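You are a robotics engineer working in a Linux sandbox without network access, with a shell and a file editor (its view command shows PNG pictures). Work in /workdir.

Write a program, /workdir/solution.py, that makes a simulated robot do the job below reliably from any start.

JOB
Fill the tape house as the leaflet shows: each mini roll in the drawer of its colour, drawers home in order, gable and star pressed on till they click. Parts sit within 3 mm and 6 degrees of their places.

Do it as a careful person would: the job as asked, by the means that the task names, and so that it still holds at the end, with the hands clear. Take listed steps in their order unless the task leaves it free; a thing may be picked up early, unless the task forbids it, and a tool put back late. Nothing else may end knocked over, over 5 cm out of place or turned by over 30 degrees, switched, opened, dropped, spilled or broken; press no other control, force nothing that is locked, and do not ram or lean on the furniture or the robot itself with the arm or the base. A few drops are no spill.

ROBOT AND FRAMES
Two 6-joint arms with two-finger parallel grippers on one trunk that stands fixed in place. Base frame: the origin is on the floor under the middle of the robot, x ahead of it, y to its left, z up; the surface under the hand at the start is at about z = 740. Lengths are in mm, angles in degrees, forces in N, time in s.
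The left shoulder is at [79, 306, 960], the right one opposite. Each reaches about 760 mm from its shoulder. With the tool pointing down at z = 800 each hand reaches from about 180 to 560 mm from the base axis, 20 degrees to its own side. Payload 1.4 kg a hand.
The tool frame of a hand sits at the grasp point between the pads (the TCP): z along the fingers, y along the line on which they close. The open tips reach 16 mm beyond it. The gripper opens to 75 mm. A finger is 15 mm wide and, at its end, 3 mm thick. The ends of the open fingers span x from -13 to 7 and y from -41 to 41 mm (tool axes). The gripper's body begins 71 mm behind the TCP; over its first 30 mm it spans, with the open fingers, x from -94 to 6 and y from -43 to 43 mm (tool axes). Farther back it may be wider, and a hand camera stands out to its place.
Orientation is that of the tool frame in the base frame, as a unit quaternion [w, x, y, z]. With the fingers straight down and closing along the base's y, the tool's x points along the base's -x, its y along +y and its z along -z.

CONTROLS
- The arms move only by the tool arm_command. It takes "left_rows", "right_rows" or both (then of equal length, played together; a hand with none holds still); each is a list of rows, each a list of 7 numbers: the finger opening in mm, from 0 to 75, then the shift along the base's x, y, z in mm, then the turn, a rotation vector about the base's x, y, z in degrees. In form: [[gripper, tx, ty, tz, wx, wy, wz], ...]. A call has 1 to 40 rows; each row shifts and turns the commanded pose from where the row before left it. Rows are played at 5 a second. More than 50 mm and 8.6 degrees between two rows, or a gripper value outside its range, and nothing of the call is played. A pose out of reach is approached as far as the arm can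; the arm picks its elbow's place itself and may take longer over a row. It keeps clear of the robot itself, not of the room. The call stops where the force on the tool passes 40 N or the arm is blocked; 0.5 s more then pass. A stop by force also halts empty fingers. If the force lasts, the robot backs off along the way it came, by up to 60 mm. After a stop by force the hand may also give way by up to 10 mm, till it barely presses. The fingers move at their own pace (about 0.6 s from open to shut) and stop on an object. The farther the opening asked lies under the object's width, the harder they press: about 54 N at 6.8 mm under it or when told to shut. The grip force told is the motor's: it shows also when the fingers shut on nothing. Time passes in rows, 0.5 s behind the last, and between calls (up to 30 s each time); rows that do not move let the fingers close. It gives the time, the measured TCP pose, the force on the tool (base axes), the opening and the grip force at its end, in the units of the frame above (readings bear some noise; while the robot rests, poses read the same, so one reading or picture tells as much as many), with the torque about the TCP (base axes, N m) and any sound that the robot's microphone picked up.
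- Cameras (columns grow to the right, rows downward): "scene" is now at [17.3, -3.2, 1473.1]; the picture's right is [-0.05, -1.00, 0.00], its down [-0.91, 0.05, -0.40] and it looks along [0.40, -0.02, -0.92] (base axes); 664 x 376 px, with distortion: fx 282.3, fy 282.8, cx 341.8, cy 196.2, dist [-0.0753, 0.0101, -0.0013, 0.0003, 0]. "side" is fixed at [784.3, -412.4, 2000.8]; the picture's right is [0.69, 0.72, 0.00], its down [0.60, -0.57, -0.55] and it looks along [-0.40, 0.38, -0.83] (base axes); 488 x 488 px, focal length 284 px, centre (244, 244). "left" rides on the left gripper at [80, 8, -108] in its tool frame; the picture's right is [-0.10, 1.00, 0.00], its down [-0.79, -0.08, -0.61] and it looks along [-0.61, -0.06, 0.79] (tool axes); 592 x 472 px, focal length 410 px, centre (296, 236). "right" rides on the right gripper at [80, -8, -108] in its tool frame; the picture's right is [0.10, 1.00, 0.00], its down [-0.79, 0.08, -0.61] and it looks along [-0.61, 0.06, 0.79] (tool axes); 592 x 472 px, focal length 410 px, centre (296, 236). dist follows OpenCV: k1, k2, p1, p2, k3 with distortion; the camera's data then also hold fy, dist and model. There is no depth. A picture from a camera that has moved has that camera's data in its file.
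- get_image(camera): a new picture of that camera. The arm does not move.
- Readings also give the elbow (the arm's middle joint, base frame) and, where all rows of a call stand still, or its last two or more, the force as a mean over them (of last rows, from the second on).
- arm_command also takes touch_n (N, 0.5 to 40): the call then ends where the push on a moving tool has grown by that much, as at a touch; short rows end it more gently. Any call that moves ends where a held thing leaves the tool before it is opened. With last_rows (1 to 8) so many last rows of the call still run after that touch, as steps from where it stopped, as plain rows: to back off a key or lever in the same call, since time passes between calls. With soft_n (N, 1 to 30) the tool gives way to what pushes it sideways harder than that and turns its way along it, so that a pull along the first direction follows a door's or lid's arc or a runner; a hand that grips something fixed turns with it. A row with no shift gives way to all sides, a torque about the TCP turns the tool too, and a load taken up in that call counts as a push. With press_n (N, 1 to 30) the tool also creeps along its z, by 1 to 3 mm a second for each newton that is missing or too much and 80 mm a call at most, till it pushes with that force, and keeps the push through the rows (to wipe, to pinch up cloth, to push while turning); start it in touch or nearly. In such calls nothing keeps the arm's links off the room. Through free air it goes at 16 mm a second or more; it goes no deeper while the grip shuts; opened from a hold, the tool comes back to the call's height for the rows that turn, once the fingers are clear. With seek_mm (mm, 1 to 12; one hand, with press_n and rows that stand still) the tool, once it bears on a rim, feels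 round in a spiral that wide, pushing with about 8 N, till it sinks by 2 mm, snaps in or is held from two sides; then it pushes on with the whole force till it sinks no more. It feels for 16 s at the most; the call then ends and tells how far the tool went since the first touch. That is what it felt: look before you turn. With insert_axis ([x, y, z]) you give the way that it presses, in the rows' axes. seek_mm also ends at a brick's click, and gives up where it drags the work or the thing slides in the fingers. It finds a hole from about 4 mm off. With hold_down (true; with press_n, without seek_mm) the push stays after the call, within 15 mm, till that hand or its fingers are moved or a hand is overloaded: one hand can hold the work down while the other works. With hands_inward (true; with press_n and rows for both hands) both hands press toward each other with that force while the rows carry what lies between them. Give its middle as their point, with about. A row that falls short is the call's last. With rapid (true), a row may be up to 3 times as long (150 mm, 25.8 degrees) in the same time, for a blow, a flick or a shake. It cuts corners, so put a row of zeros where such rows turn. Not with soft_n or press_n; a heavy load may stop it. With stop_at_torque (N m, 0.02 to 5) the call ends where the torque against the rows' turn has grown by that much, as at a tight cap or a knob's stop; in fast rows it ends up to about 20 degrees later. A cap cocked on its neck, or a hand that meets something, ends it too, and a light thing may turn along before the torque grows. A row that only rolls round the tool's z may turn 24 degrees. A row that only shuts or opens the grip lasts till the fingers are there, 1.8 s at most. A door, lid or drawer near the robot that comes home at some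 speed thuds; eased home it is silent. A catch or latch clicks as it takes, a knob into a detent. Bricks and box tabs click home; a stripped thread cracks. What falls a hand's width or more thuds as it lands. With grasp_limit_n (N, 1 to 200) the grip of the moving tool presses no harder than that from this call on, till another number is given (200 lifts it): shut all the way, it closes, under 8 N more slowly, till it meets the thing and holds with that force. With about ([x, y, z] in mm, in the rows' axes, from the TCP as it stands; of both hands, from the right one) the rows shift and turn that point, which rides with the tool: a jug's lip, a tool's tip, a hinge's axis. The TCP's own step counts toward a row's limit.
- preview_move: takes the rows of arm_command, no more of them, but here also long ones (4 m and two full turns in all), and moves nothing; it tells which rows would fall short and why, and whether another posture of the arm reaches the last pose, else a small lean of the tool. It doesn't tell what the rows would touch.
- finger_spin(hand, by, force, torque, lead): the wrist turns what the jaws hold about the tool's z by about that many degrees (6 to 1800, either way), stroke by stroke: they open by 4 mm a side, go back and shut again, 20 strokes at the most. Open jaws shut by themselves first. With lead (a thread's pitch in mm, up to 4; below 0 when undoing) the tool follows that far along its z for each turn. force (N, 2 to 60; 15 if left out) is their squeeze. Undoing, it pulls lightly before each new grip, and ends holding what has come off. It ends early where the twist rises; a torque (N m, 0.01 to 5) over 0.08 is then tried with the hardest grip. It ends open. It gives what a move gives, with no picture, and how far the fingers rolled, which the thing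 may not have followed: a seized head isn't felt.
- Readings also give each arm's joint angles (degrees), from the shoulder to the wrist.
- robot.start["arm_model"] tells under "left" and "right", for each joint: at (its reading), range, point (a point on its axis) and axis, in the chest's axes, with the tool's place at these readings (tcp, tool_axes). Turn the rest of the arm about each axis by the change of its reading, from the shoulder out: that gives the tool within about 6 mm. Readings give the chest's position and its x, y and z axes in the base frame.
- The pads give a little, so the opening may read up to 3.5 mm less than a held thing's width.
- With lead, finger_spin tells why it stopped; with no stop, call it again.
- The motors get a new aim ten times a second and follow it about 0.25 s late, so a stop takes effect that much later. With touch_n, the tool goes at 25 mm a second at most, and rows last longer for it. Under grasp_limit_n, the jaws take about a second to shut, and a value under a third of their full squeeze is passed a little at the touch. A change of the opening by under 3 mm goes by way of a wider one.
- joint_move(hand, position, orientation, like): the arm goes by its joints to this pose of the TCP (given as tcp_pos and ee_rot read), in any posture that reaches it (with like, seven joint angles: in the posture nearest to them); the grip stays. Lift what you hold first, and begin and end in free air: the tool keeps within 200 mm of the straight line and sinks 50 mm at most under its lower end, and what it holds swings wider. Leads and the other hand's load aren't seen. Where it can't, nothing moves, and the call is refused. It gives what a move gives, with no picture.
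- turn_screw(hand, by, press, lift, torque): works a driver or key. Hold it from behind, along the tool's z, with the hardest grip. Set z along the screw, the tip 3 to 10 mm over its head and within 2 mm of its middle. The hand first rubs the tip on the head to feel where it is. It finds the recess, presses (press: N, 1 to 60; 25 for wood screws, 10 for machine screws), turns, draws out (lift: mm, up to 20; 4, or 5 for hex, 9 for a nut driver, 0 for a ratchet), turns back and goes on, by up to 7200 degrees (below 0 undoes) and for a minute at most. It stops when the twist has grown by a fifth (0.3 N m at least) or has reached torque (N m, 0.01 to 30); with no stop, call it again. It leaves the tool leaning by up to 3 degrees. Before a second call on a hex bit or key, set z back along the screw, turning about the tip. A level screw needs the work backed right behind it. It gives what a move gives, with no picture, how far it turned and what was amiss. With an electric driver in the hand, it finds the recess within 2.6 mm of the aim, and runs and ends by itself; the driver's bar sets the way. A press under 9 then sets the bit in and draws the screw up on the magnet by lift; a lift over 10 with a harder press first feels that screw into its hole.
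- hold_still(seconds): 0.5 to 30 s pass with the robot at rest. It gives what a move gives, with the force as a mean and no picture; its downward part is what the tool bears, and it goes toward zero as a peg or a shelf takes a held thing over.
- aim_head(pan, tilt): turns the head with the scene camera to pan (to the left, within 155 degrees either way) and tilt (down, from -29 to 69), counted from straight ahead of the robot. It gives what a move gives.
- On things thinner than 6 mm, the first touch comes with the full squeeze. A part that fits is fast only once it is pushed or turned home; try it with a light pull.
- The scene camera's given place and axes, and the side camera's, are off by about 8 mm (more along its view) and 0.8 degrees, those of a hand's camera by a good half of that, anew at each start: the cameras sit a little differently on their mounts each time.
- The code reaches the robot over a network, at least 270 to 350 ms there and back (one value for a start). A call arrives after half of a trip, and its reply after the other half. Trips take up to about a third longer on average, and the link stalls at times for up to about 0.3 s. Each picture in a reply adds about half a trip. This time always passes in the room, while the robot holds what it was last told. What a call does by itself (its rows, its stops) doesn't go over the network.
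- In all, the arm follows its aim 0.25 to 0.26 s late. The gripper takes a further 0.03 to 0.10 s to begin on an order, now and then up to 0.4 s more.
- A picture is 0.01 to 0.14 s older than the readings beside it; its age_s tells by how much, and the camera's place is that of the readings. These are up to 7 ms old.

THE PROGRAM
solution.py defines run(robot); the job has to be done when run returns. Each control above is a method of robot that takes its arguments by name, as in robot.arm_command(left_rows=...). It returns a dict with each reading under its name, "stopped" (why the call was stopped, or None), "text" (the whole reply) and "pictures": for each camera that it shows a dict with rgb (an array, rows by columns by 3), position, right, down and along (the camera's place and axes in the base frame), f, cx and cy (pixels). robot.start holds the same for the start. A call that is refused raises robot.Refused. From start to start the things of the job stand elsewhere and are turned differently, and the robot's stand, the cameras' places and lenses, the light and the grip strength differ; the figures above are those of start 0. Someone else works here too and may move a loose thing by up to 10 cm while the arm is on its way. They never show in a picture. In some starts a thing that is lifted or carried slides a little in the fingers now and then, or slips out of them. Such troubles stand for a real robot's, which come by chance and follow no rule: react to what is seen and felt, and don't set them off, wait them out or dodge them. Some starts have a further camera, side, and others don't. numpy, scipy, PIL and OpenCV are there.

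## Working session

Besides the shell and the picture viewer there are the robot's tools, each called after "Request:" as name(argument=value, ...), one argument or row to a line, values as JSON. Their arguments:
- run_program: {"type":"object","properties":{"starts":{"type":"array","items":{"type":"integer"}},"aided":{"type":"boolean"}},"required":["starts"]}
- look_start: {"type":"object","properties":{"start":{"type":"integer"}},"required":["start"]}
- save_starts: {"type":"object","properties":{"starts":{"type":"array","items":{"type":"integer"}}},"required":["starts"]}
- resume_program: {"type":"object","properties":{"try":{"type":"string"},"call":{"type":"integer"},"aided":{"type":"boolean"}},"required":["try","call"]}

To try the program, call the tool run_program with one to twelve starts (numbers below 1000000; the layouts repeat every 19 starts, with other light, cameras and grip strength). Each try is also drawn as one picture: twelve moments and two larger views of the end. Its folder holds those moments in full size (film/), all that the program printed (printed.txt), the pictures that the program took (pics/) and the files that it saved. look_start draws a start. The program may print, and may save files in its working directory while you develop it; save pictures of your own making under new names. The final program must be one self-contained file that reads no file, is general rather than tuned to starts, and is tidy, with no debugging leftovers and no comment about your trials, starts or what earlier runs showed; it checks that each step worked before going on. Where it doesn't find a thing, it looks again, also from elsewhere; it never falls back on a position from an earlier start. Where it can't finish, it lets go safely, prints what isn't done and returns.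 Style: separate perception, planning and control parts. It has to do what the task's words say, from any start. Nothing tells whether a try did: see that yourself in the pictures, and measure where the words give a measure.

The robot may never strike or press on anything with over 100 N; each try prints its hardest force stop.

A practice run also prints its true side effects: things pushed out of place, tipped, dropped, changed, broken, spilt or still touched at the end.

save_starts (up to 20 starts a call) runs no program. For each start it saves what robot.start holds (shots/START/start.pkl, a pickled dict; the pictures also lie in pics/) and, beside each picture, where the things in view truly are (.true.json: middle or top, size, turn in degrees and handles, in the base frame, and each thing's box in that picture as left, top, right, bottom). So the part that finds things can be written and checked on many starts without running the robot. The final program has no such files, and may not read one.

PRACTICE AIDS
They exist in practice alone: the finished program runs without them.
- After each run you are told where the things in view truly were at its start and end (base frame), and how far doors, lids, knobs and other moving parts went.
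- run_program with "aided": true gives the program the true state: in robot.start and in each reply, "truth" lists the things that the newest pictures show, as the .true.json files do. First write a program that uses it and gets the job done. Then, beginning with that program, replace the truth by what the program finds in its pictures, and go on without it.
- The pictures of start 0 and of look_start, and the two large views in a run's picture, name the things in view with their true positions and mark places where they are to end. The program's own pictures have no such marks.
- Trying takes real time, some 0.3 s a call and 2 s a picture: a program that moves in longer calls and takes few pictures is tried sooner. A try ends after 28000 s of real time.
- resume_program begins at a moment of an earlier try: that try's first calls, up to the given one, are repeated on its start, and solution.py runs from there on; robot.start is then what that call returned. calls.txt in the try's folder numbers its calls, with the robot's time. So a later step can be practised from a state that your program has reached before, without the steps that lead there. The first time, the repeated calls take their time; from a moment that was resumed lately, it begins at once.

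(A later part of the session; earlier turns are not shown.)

```bash
cd /workdir; for s in 0 1 2 3 4 5 6 7 8 9; do echo "== $s"; cut -c1-150 runs/009_start$s/notes.txt | grep -v "^ \|^[a-z_]*: " ; done | head -90; cat runs/009_start0/notes.txt | cut -c1-900 | sed -n 7,30p
```

```text
== 0
[54 100] survey 54 1
[57 106] leaflet
[62 116] over 35 35 [667.7 203.2 740.    0.    0.    1.5] F0 [-5.7 -0.2  2.1]
[63 118] F [-5.8 -0.3  7.8] [-4.8 -2.7  2.5  0.3 -1.5  0.2]
[64 120] F [ 2.1 -0.6 -1.3] [-28.6   0.5 -10.1]
[65 122] up [-2.8  0.7 -2.6]
[66 122] moved [-15.5   1.8   0.    0.    0.    2.8] 0
[70 126] press 35 35 [652.1 205.2 740.    0.    0.    4.4] F0 [-6.4  0.7  1.6]
[72 130] t: 130.1
left_mean force: [-2.61, -0.17, 5.34]
left_joint angles: [11.1, 61.2, 0.0, 64.8, 19.3, 98.7, 13.3]
right_mean force: [1.29, 0.32, 0.45]
right_joint angles: [-11.8, -9.5, 0.0, 108.4, 84.4, 89.7, 1.7]
left joints allow a turn about the tool's z of: [130.0, -100.0]
chest position: [-0.0, 0.1, 960.1]
chest axes: [[1.0, 0.0, 0.0002], [0.0, 1.0, 0.0], [-0.0002, 0.0, 1.0]]
head pan, tilt: [-2.9, 66.3] [ 2.4 -1.6  1. ]
[73 132] t: 132.4
left_joint angles: [11.9, 55.5, 0.0, 79.2, 4.6, 100.1, 13.9]
right_joint angles: [-11.8, -9.5, 0.0, 108.4, 84.4, 89.7, 1.7]
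left joints allow a turn about the tool's z of: [130.0, -100.0]
chest position: [-0.0, 0.1, 960.1]
chest axes: [[1.0, 0.0, 0.0001], [0.0, 1.0, 0.0], [-0.0001, 0.0, 1.0]]
head pan, tilt: [-2.9, 66.3] [-6.7 -2.3  0.7]
[74 134] up [ -3.1   0.5 -33.8]
[75 134] moved [-10.5   1.1   0.    0.    0.    0.7] 0
== 1
[22 36] survey 22 0
[25 42] leaflet
[30 50] over 35 20 [631.2 245.  740.    0.    0.   -1.7] F0 [-6.7 -0.1  0.5]
[31 53] F [-6.4  0.7  9.1] [-5.4 -1.3  2.9 -0.  -1.6 -0.1]
[32 54] F [5.5 1.  0.6] [ 1.2 -1.4  1.6]
[33 56] up [-1.3  0.7 -2.8]
[34 56] moved [-20.   0.   0.   0.   0.   0.] 0
[34 56] blocked
== 2
[20 28] survey 20 0
[23 34] leaflet
[28 43] over 35 35 [657.8 199.8 740.    0.    0.   -0.7] F0 [-2.6  0.   1.6]
[29 45] F [-2.9  0.4  7.2] [-5.9 -1.6  3.7 -0.1 -1.6 -0.2]
[30 48] F [ 5.7 -1.7 -1.2] [-28.8   1.3 -13.4]
[31 49] up [-2.8  0.2 -3.8]
[32 49] moved [-11.1   1.3   0.    0.    0.    1.7] 0
[36 53] press 35 35 [646.3 201.7 740.    0.    0.    0.9] F0 [-6.   1.1  1.2]
[38 57] t: 57.0
left_mean force: [-2.89, -0.08, 5.99]
left_joint angles: [11.0, 60.1, 0.0, 66.8, 18.4, 97.4, 8.4]
right_mean force: [-0.34, 0.56, -1.39]
right_joint angles: [-12.1, -10.4, 0.0, 107.2, 80.5, 91.0, -2.9]
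left joints allow a turn about the tool's z of: [130.0, -110.0]
chest position: [-0.3, -0.0, 959.9]
chest axes: [[1.0, 0.0, 0.0003], [0.0, 1.0, 0.0001], [-0.0003, -0.0001, 1.0]]
head pan, tilt: [-1.9, 58.7] [1.8 0.7 1.8]
[39 59] t: 59.3
left_joint angles: [12.0, 54.6, 0.0, 81.1, 3.0, 98.6, 8.5]
right_joint angles: [-12.1, -10.4, 0.0, 107.2, 80.5, 90.9, -2.9]
left joints allow a turn about the tool's z of: [130.0, -110.0]
chest position: [-0.1, -0.0, 959.9]
chest axes: [[1.0, 0.0, 0.0001], [0.0, 1.0, 0.0], [-0.0001, 0.0, 1.0]]
head pan, tilt: [-1.9, 58.7] [-6.4 -0.7  1. ]
[40 61] up [ -3.3   0.  -33.7]
[41 61] moved [-8.7  1.4  0.   0.   0.   1.2] 0
== 3
[20 31] survey 20 0
[23 37] leaflet
[28 46] over 35 35 [619.1 291.3 740.    0.    0.    3.6] F0 [-5.5 -1.   0.9]
[29 48] F [-5.5 -0.5  8.8] [-6.6 -0.4  4.2 -0.2 -2.  -0.1]
[30 51] F [ 1.2  0.7 -0.4] [-29.   1. -10.]
[31 52] up [-2.1 -0.  -2. ]
[32 52] moved [-14.3   1.6   0.    0.    0.    1.8] 0
[36 57] press 35 35 [603.1 295.6 740.    0.    0.    5.2] F0 [-9.2  0.5  2. ]
[38 60] t: 60.4
left_mean force: [-1.52, -0.91, 6.54]
left_joint angles: [0.8, 49.5, 0.0, 87.4, 4.3, 91.9, 5.0]
right_mean force: [-0.05, 0.64, -0.73]
right_joint angles: [-12.2, -5.8, 0.0, 104.0, 84.0, 89.5, 1.5]
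left joints allow a turn about the tool's z of: [120.0, -110.0]
chest position: [-0.3, -0.2, 960.1]
chest axes: [[1.0, 0.0, 0.0002], [0.0, 1.0, 0.0001], [-0.0002, -0.0001, 1.0]] [ 2.9 -0.2  0.8]
[39 63] t: 62.6
left_joint angles: [1.1, 45.5, 0.0, 98.9, -9.4, 91.7, 5.3]
right_joint angles: [-12.2, -5.8, 0.0, 104.0, 84.0, 89.5, 1.5]
left joints allow a turn about the tool's z of: [120.0, -110.0]
chest position: [-0.2, -0.1, 960.1]
chest axes: [[1.0, 0.0, 0.0001], [0.0, 1.0, 0.0], [-0.0001, 0.0, 1.0]] [-6.5 -0.7  1.2]
[40 64] up [ -5.    1.7 -30.8]
[41 64] moved [-14.5  -1.6   0.    0.    0.    1.4] 0
== 4
[25 40] survey 25 0
[66 122] moved [-15.5   1.8   0.    0.    0.    2.8] 0
[70 126] press 35 35 [652.1 205.2 740.    0.    0.    4.4] F0 [-6.4  0.7  1.6]
[72 130] t: 130.1
left_tcp_pos: [637.8, 202.4, 769.7]
left_ee_rot: [0.306, -0.041, 0.951, 0.009]
left_ft_force: [-3.7, -0.3, 7.0]
left_mean force: [-2.61, -0.17, 5.34]
left_wrist_torque: [0.01, 0.1, 0.04]
left_gripper_width: 75.1
left_grip_force: 0.1
left_joint angles: [11.1, 61.2, 0.0, 64.8, 19.3, 98.7, 13.3]
left_elbow: [306.9, 253.0, 1089.6]
right_tcp_pos: [226.6, -332.4, 1004.5]
right_ee_rot: [-0.028, 0.118, 0.993, 0.005]
right_ft_force: [1.7, 0.3, 0.5]
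right_mean force: [1.29, 0.32, 0.45]
right_wrist_torque: [-0.05, -0.05, -0.05]
right_gripper_width: 74.3
right_grip_force: 0.0
right_joint angles: [-11.8, -9.5, 0.0, 108.4, 84.4, 89.7, 1.7]
right_elbow: [38.1, -300.1, 1220.4]
left joints allow a turn about the tool's z of: [130.0, -100.0]
chest position: [-0.0, 0.1, 960.1]
chest axes: [[1.0, 0.0, 0.0002], [0.0, 1.0, 0.0], [-0.0002, 0.0, 1.0]]
```

```bash
cd /workdir; for s in 0 2 3 4 5 6 7 8 9; do echo "== $s"; grep -E "^\[|left_ft_force" runs/009_start$s/notes.txt | grep -v "leaflet\|t: \| up " | cut -c1-110 | tail -n +$([ $s -lt 4 ] && echo 7 || echo 1) ; done; grep -v "^left_\|^right_\|^chest\|^head" runs/009_start0/notes.txt | sed -n 8,12p
```

```text
== 0
left_ft_force: [-3.7, -0.3, 7.0]
left_ft_force: [6.9, -1.2, 2.4]
[75 134] moved [-10.5   1.1   0.    0.    0.    0.7] 0
== 2
left_ft_force: [2.0, -1.0, 5.5]
left_ft_force: [5.5, -0.5, 2.6]
[41 61] moved [-8.7  1.4  0.   0.   0.   1.2] 0
== 3
left_ft_force: [-2.0, -1.3, 7.5]
left_ft_force: [4.6, 0.2, 1.6]
[41 64] moved [-14.5  -1.6   0.    0.    0.    1.4] 0
== 4
[25 40] survey 25 0
[33 56] over 35 50 [666.6 268.  740.    0.    0.   -1.4] F0 [-9.9  0.   3. ]
[34 58] F [-5.  -0.5  8. ] [-4.4  0.2  2.3  0.  -1.2 -0.2]
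[35 61] F [4.8 0.9 0.1] [-45.1   1.4 -13.1]
[37 63] moved [-50.   0.   0.   0.   0.   0.] 1
[41 67] press 35 20 [649.5 269.7 740.    0.    0.   -0.4] F0 [-6.7 -0.6  1. ]
left_ft_force: [-2.8, -0.4, 5.6]
left_ft_force: [5.4, -1.1, 2.5]
[46 74] moved [-7.1 -0.1  0.   0.   0.   0.8] 0
== 5
[26 43] survey 26 0
[34 60] over 35 20 [660.4 250.6 740.    0.    0.    0.1] F0 [-5.7 -0.2  1.6]
[35 62] F [-7.5 -0.3  6. ] [-8.9 -0.7  4.8 -0.3 -2.4 -0.4]
[36 64] F [ 7.  -0.2  0.7] [ 0.9 -0.6  1.8]
[38 66] moved [-4.9  1.2  0.   0.   0.   1.5] 0
[42 70] press 35 20 [655.1 252.  740.    0.    0.    1.6] F0 [-4.4  0.2  1. ]
left_ft_force: [-4.4, 0.5, 7.1]
left_ft_force: [6.4, -0.3, 3.1]
[47 78] moved [-7.8 -0.8  0.   0.   0.   1.4] 0
== 6
[54 82] survey 54 1
[58 92] no reach [-50. -50.]
== 7
[44 70] survey 44 0
[51 83] over 35 50 [665.9 108.4 740.    0.    0.    0.6] F0 [-9.1  2.9  0.6]
[52 85] F [-5.8  2.   7.3] [-4.1 -2.5  2.2 -0.1 -1.  -0.1]
[53 88] F [ 8.9 -4.8 -1.8] [-40.5   1.1 -12.5]
[55 90] moved [-50.   0.   0.   0.   0.  -0.] 0
[55 90] blocked
== 8
[29 47] survey 29 0
[37 63] over 35 35 [637.7 266.7 740.    0.    0.    0.2] F0 [-0.9 -1.3  0.5]
[38 65] F [-2.2 -0.7  6.9] [-5.9 -0.2  5.2 -0.1 -1.7  0.1]
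[39 67] F [ 1.8  1.2 -0.9] [-26.3   0.5  -9.2]
[41 69] moved [-10.9   0.3   0.    0.    0.    1.9] 0
[45 73] press 35 35 [626.6 267.6 740.    0.    0.    1.9] F0 [ 1.8 -0.8  0.2]
left_ft_force: [-4.0, -0.4, 6.5]
left_ft_force: [5.0, -0.2, 2.8]
[50 81] moved [-12.1   1.1   0.    0.    0.    2.2] 0
== 9
[25 42] survey 25 0
[33 57] over 35 50 [646.4 256.2 740.    0.    0.   -3.4] F0 [ 1.2 -0.2  0.1]
[34 60] F [-2.3  0.6  8. ] [-7.2  0.   5.2 -0.2 -2.2 -0.2]
[35 62] F [ 2.9  0.6 -0.6] [-43.5   1.1 -13.3]
[37 64] moved [-50.   0.   0.   0.   0.   0.] 1
[37 64] blocked
[70 126] press 35 35 [652.1 205.2 740.    0.    0.    4.4] F0 [-6.4  0.7  1.6]
[72 130] t: 130.1
left joints allow a turn about the tool's z of: [130.0, -100.0]
[73 132] t: 132.4
left joints allow a turn about the tool's z of: [130.0, -100.0]
```

```bash
cd /workdir; cat > dev/f4.py <<'E'
from lib import *
for r in sys.argv[1:]:
    T,F,rims=pickle.load(open(r+'/world.pkl','rb'))
    print(r[-8:],'rolls',[t[2] for t in T if t[0]=='roll'],'drawers',[t[2] for t in T if t[0]=='drawer'],[(t[0],t[2],*[int(v) for v in(*t[1][:2,3],yaw_of(t[1]))]) for t in T if t[0] in('holder','block','leaflet')],[int(v[1]+500*v[2]) for v in rims.values()])
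E
cd dev; python3 f4.py ../runs/009_*
```

```text
9_start0 rolls [10, 5, 3, 8, 6, 6, 7, 8] drawers [13, 7, 7, 6, 8, 11, 9, 9] [('holder', 16, 667, 203, 1), ('leaflet', 7, 736, -61, -1), ('block', 10, 641, -317, 168)] [482, -680]
9_start1 rolls [3, 3, 4, 2, 4, 3, 2, 2] drawers [5, 3, 4, 5, 3, 2, 2, 3] [('block', 4, 557, -328, 156), ('leaflet', 2, 722, -99, 0), ('holder', 3, 630, 245, -1)] [530, -635]
9_start2 rolls [3, 3, 2, 4, 3, 3, 2, 3] drawers [5, 4, 3, 3, 3, 3, 2, 2] [('holder', 4, 655, 200, 0), ('leaflet', 3, 707, -72, 0), ('block', 3, 632, -294, 27)] [530, -635]
9_start3 rolls [2, 4, 2, 2, 2, 3, 3, 2, 2] drawers [2, 3, 3, 3, 3, 3, 2, 2] [('block', 3, 588, -200, 28), ('leaflet', 3, 728, -98, 0), ('holder', 4, 619, 290, 3)] [536, -632]
9_start4 rolls [4, 3, 4, 5, 5, 3, 2, 2] drawers [4, 7, 6, 5, 2, 2, 2, 2] [('leaflet', 3, 723, -48, 0), ('holder', 6, 666, 266, -1), ('block', 4, 657, -284, -2)] [533, -629]
9_start5 rolls [2, 4, 4, 3, 3, 3, 2, 2] drawers [5, 5, 9, 7, 3, 3, 2, 2] [('leaflet', 3, 727, -10, -3), ('block', 4, 722, -311, 164), ('holder', 2, 658, 249, 0)] [539, -635]
9_start6 rolls [12, 3, 5, 3, 5, 5, 3, 3] drawers [4, 8, 8, 9, 8, 6, 5, 10] [('block', 9, 611, -57, 4), ('holder', 3, 747, 411, -24), ('leaflet', 1, 774, 59, 1)] [680, -488]
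9_start7 rolls [3, 6, 6, 5, 4, 4, 4, 3] drawers [5, 8, 7, 9, 8, 5, 11, 6] [('holder', 13, 665, 107, 0), ('block', 10, 520, -333, -4), ('leaflet', 2, 734, -163, 1)] [431, -731]
9_start8 rolls [4, 5, 4, 5, 2, 4, 5, 2, 2] drawers [2, 2, 4, 8, 3, 5, 3, 4] [('leaflet', 7, 705, -18, -3), ('block', 6, 533, -301, 25), ('holder', 5, 635, 265, 0)] [545, -623]
9_start9 rolls [2, 2, 3, 5, 4, 5, 3, 2, 2, 2] drawers [3, 2, 2, 4, 5, 4, 4, 2] [('leaflet', 6, 737, -53, 1), ('block', 5, 546, -202, 6), ('holder', 3, 646, 257, -3)] [539, -629]
```

```bash
cd /workdir/dev; cat > f5.py <<'E'
from lib import *
import json
np.set_printoptions(precision=2)
for r in sys.argv[1:]:
    T,F,rims=pickle.load(open(r+'/world.pkl','rb'))
    for nm,sh in(('roll',ROLL),('drawer',DRAWER)):
        th=[t for t in T if t[0]==nm];C=np.array([np.linalg.norm(TINTS[sh]-t[3],axis=1)**2+.02/t[2] for t in th]);I,K=linear_sum_assignment(C)
        o=np.argsort(K);print(r[-7:],nm[0],' '.join('%3d,%-3d'%tuple(100*th[i][3]) for i in I[o]),'|',[(*[int(v) for v in th[i][1][:2,3]],th[i][2],*[int(v) for v in 100*th[i][3]]) for i in range(len(th)) if i not in I])
E
python3 f5.py ../runs/009_* | sort -k2,2 -s
```

```text
_start0 d  95,11    5,10  -44,61   28,109 -24,-51  60,74   34,-55  57,-13 | []
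_start1 d  97,8     6,9   -41,55   22,108 -26,-52  64,83   35,-56  52,-9  | []
_start2 d  94,8     4,5   -44,60   25,107 -26,-46  73,72   33,-57  51,-11 | []
_start3 d  96,7     5,12  -41,59   20,97  -28,-50  58,77   35,-58  47,-10 | []
_start4 d  91,8     5,12  -44,59   24,111 -21,-45  64,71   35,-54  60,-14 | []
_start5 d  90,11    5,8   -44,59   25,108 -22,-49  61,78   35,-57  60,-13 | []
_start6 d  94,8     6,9   -41,56   27,104 -23,-45  61,69   35,-53  53,-12 | []
_start7 d  98,12    5,10  -43,60   21,104 -25,-49  60,74   34,-53  61,-13 | []
_start8 d  95,10    5,9   -42,55   21,98  -28,-52  63,73   36,-58  54,-11 | []
_start9 d  97,9     5,10  -44,59   26,99  -28,-49  67,73   33,-54  58,-11 | []
_start0 r  82,13    4,11  -38,56    6,66  -27,-35  51,78   34,-52  33,-8  | []
_start1 r  79,11    4,6   -39,56   17,89  -25,-43  28,59   33,-50  11,-8  | []
_start2 r  68,9     6,7   -43,58   12,81  -26,-41  15,44   32,-39  33,-4  | []
_start3 r  70,10    7,4   -36,52   15,65  -27,-34  16,55   30,-42  13,-1  | [(642, 120, 2, -39, 56)]
_start4 r  87,11    4,2   -40,59   14,84  -25,-35  41,74   30,-43  19,-4  | []
_start5 r  79,9     2,1   -43,59    8,69  -32,-40  39,70   33,-51  11,-4  | []
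_start6 r  89,12    6,3   -38,58   13,82  -27,-42  53,73   35,-53  46,-6  | []
_start7 r  82,9     4,11  -31,49   18,94  -29,-44  30,62   31,-44  24,-7  | []
_start8 r  71,10    3,2   -35,52    5,67  -25,-36  18,56   31,-44  28,-7  | [(426, 140, 5, 13, 42)]
_start9 r  74,12    6,4   -37,54   11,75  -28,-37  32,75   31,-44  32,-7  | [(409, 153, 2, 20, 95), (628, -61, 4, -22, 45)]
```

```bash
cd /workdir/dev; cat > f6.py <<'E'
from replay import *
import json
D=[]
for s in range(10):
  run='/workdir/runs/009_start%d'%s;obs=[]
  def setup(G):
    W=G['World'];ac=W.accept
    def a(self,view,thing,sg):
        ac(self,view,thing,sg)
        if thing.shape is G['ROLL'] and sg.share>.4:
            P=G['carry'](sg.pose,sg.shape.paint);m=sg.picture.sees(P,[*sg.screens,(sg.shape,sg.pose)])
            obs.append((thing.pose[:2,3],sg.picture.at(sg.picture.rgb,sg.picture.pixels(P)),m,view.white,sg.distance))
    W.accept=a
  G=replay(run,None,setup=setup,quiet=True);W=G['W']
  M=W.colour_matches(G['ROLL']);print(s,len(W.of(G['HOUSE'])),[t.seen for t in W.of(G['HOUSE'])])
  for o in obs:
    c=min(M,key=lambda c:np.linalg.norm(M[c].pose[:2,3]-o[0]))
    if np.linalg.norm(M[c].pose[:2,3]-o[0])<40: D.append((s,c,*o[1:]))
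pickle.dump(D,open('f6.pkl','wb'))
E
python3 f6.py | grep -v calls | tr '\n' ';'; cat > f7.py <<'E'
from lib import *
D=pickle.load(open('f6.pkl','rb'));ims=[]
BGR=dict(zip(COLOURS,[(0,0,220),(120,120,120),(0,160,0),(0,200,220),(220,80,0),(0,110,255),(160,0,130),(200,120,255)]))
for mode in range(4):
    im=np.full((400,400,3),255,np.uint8);n=0
    for s,c,rgb,m,w,d in D:
        k=m.copy()
        if mode in(1,3): k[:20]=False
        if mode==2: k[20:]=False
        if mode in(2,3): k&=rgb.max(axis=1)<245
        if k.sum()<5: continue
        t=-np.diff(np.log(rgb[k]+8.),axis=1)-w
        t=np.median(t,axis=0);n+=1
        cv2.circle(im,(int(150+180*t[0]),int(260-180*t[1])),2,BGR[c],-1)
    cv2.putText(im,'%s %d'%(['all','side','top unclipped','side unclipped'][mode],n),(5,390),0,.5,0);ims.append(im)
tile(ims,4)
E
python3 f7.py
```

```text
0 1 [1];1 1 [6];2 1 [6];3 1 [6];4 1 [6];5 1 [8];6 1 [20];7 1 [14];8 1 [5];9 1 [7];
```

View /workdir/v/a.png

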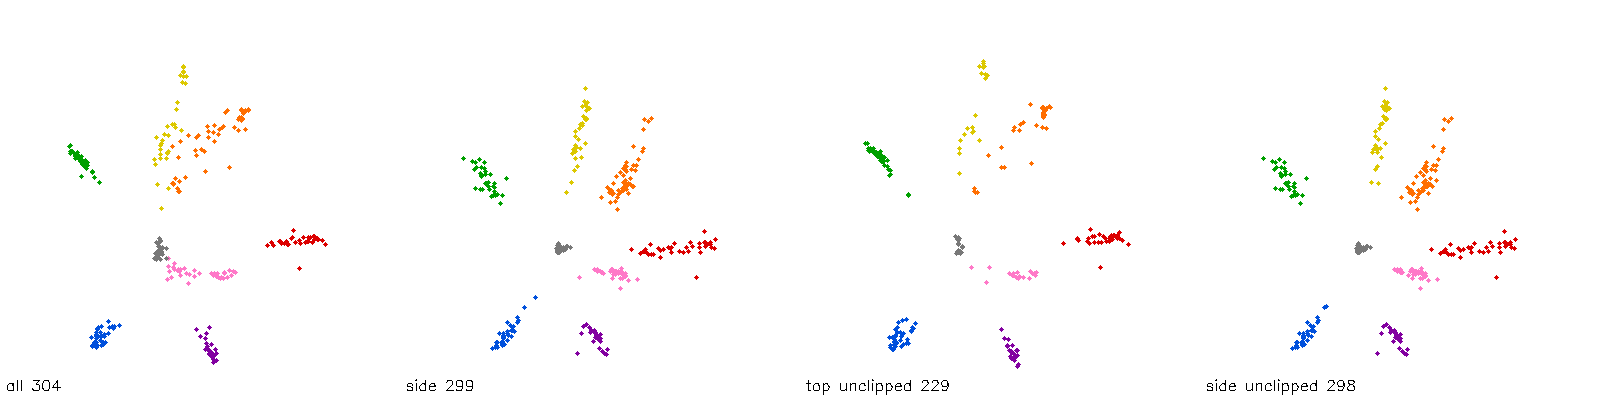

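```bash
cd /workdir/dev; cat > f1.py <<'E'
from replay import *
import lib
run=sys.argv[1];shape=sys.argv[2];IM=[];want=[int(a) for a in sys.argv[4:]]
def setup(G):
    S=G['Sighting'];si=S.__init__
    def init(s,*a):
        si(s,*a)
        if s.shape is G[shape] and s.share>.15 and s.support>.3:
            T=G['W'].arms[0].camera;
            print(G['R'].n,sys._getframe(1).f_code.co_name[:5],'%.2f %.2f %.2f'%(s.support,s.balance,s.share),end=' | ')
            if G['R'].n in want: IM.append(lib.draw(s.picture,[(s.shape,s.pose)],1))
    S.__init__=init
G=replay(run,int(sys.argv[3]),setup=setup,quiet=True);print([(t.pose[:2,3],G['yaw_of'](t.pose)) for t in G['W'].of(G[shape])])
if IM: lib.tile(IM,3)
E
python3 f1.py ../runs/009_start0 HOUSE 54 6 12 14 16;  python3 f1.py ../runs/009_start6 LEAFLET 54
```

```text
3 first 0.31 0.16 0.67 | 5 first 0.39 0.23 0.79 | 10 first 0.57 0.51 0.33 | 10 first 0.60 0.39 0.31 | 10 first 0.32 0.05 0.37 | 10 first 0.35 0.05 0.34 | 10 first 0.31 0.40 0.57 | 10 first 0.33 0.41 0.54 | 10 first 0.33 0.30 0.40 | 10 first 0.35 0.27 0.38 | 12 first 0.38 0.03 0.72 | 12 first 0.39 0.04 0.82 | 12 first 0.42 0.05 0.88 | 12 first 0.33 0.32 0.85 | 12 first 0.36 0.31 0.83 | 12 first 0.46 0.24 0.86 | 12 first 0.34 0.04 0.97 | 12 first 0.32 0.01 0.58 | 12 first 0.35 0.01 0.66 | 12 first 0.33 0.07 0.75 | 24 first 0.33 0.17 0.53 | 24 first 0.43 0.45 0.50 | 28 first 0.33 0.29 0.53 | 28 first 0.47 0.38 0.62 | 30 first 0.34 0.24 0.16 | 30 first 0.40 0.24 0.21 | 32 first 0.33 0.27 0.74 | 34 first 0.52 0.40 0.33 | 34 first 0.62 0.46 0.39 | 42 first 0.38 0.34 0.32 | 42 first 0.50 0.48 0.34 | 54 first 0.48 0.49 0.63 | 54 first 0.60 0.52 0.74 | [(array([ 426.6, -157.5]), np.float64(-81.59245460322295))]
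20 first 0.97 0.96 0.36 | 30 first 0.96 0.92 0.34 | 38 first 0.88 0.81 0.51 | [(array([774.3,  59.5]), np.float64(1.12436511315433))]
```

```bash
cd /workdir/dev; cat > f8.py <<'E'
from lib import *
W=World();A=[ArmModel(n,np.array([0,0,960.]),W.estimate) for n in('left','right')]
def ok(a,T,m=4): return slack(a.solve(T))>m
print('insertion (both rows, all cols), tilt 25..40: L/R/B ; gable: min |tilt| for left arm (sign=dir), star tilt')
for x in range(600,370,-30):
    row=[]
    for y in range(180,-200,-45):
        H=upright(x,y,740,0);s=''
        for a in A:
            T=np.array([H@c@shift(dx,0,18)@pointing(0,t) for c in CUBBIES.values() for dx in(-70,-35) for t in(25,40)])
            s+=a.name[0].upper() if ok(a,T).all() else '-'
        g=[(yaw,t) for t in(0,10,20,30,40,50) for yaw in(270,90) if ok(A[0],np.array([H@GABLE_SEAT@shift(0,0,z)@pointing(yaw,t) for z in(55,85)])).all()]
        g2=[t for t in(0,10,20,30,40,50) if ok(A[1],np.array([H@GABLE_SEAT@shift(0,0,z)@pointing(0,t) for z in(110,140)])).all()]
        row.append('%s g%-5s s%-3s'%(s,('%d%s'%(g[0][1],''.join('<>'[k[0]==270] for k in g if k[1]==g[0][1]))) if g else '-',g2[0] if g2 else '-'))
    print(x,' '.join(row))
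print('reach of TCP radius by tilt (rows) and direction off radial (cols 0,20,40,60,80,100), z=765 / z=825')
for t in(0,10,20,30,40,50):
    print(t,[[max([0]+[r for r in range(400,760,5) if ok(A[0],shift(60+r,300,z)@pointing(d,t),2)]) for d in(0,20,40,60,80,100)] for z in(765,825)])
E
python3 f8.py
```

```text
insertion (both rows, all cols), tilt 25..40: L/R/B ; gable: min |tilt| for left arm (sign=dir), star tilt
600 L- g-     s-   -- g-     s-   -- g-     s-   -- g-     s-   -- g-     s-   -- g-     s50  -- g-     s50  -- g-     s40  -R g-     s40 
570 L- g-     s-   L- g-     s-   L- g-     s-   -- g-     s-   -- g-     s50  -- g-     s50  -R g-     s40  -R g-     s40  -R g-     s30 
540 L- g-     s-   L- g50>   s-   L- g50>   s-   L- g-     s50  -- g-     s50  -R g-     s40  -R g-     s40  -R g-     s30  -R g-     s30 
510 L- g20>   s-   L- g30>   s-   L- g30>   s-   L- g40>   s50  -- g50>   s40  -R g50>   s30  -R g-     s30  -R g-     s20  -R g-     s20 
480 L- g0<    s-   L- g0<    s-   L- g20>   s50  L- g30>   s40  LR g30>   s30  -R g40>   s30  -R g50>   s20  -R g-     s20  -R g-     s20 
450 L- g0><   s-   L- g0><   s-   L- g0<    s50  L- g20>   s40  LR g20>   s30  -R g30>   s20  -R g40>   s20  -R g50>   s10  -R g-     s10 
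420 L- g0><   s-   L- g0><   s50  L- g0><   s40  LR g10>   s30  LR g20>   s20  LR g20>   s20  -R g30>   s10  -R g40>   s10  -R g50>   s10 
390 L- g0><   s-   L- g0><   s50  L- g0>    s40  LR g0>    s30  LR g10>   s20  LR g20>   s10  -R g30>   s10  -R g40>   s10  -R g40>   s10 
reach of TCP radius by tilt (rows) and direction off radial (cols 0,20,40,60,80,100), z=765 / z=825
0 [[485, 490, 495, 510, 520, 535], [480, 480, 490, 500, 515, 530]]
10 [[530, 530, 530, 530, 530, 530], [520, 520, 520, 520, 520, 520]]
20 [[570, 570, 560, 550, 535, 520], [565, 560, 555, 540, 525, 510]]
30 [[615, 610, 595, 570, 540, 510], [605, 600, 585, 560, 530, 495]]
40 [[655, 645, 625, 590, 540, 490], [650, 640, 620, 580, 535, 470]]
50 [[690, 680, 650, 605, 540, 0], [685, 675, 650, 600, 535, 0]]
```

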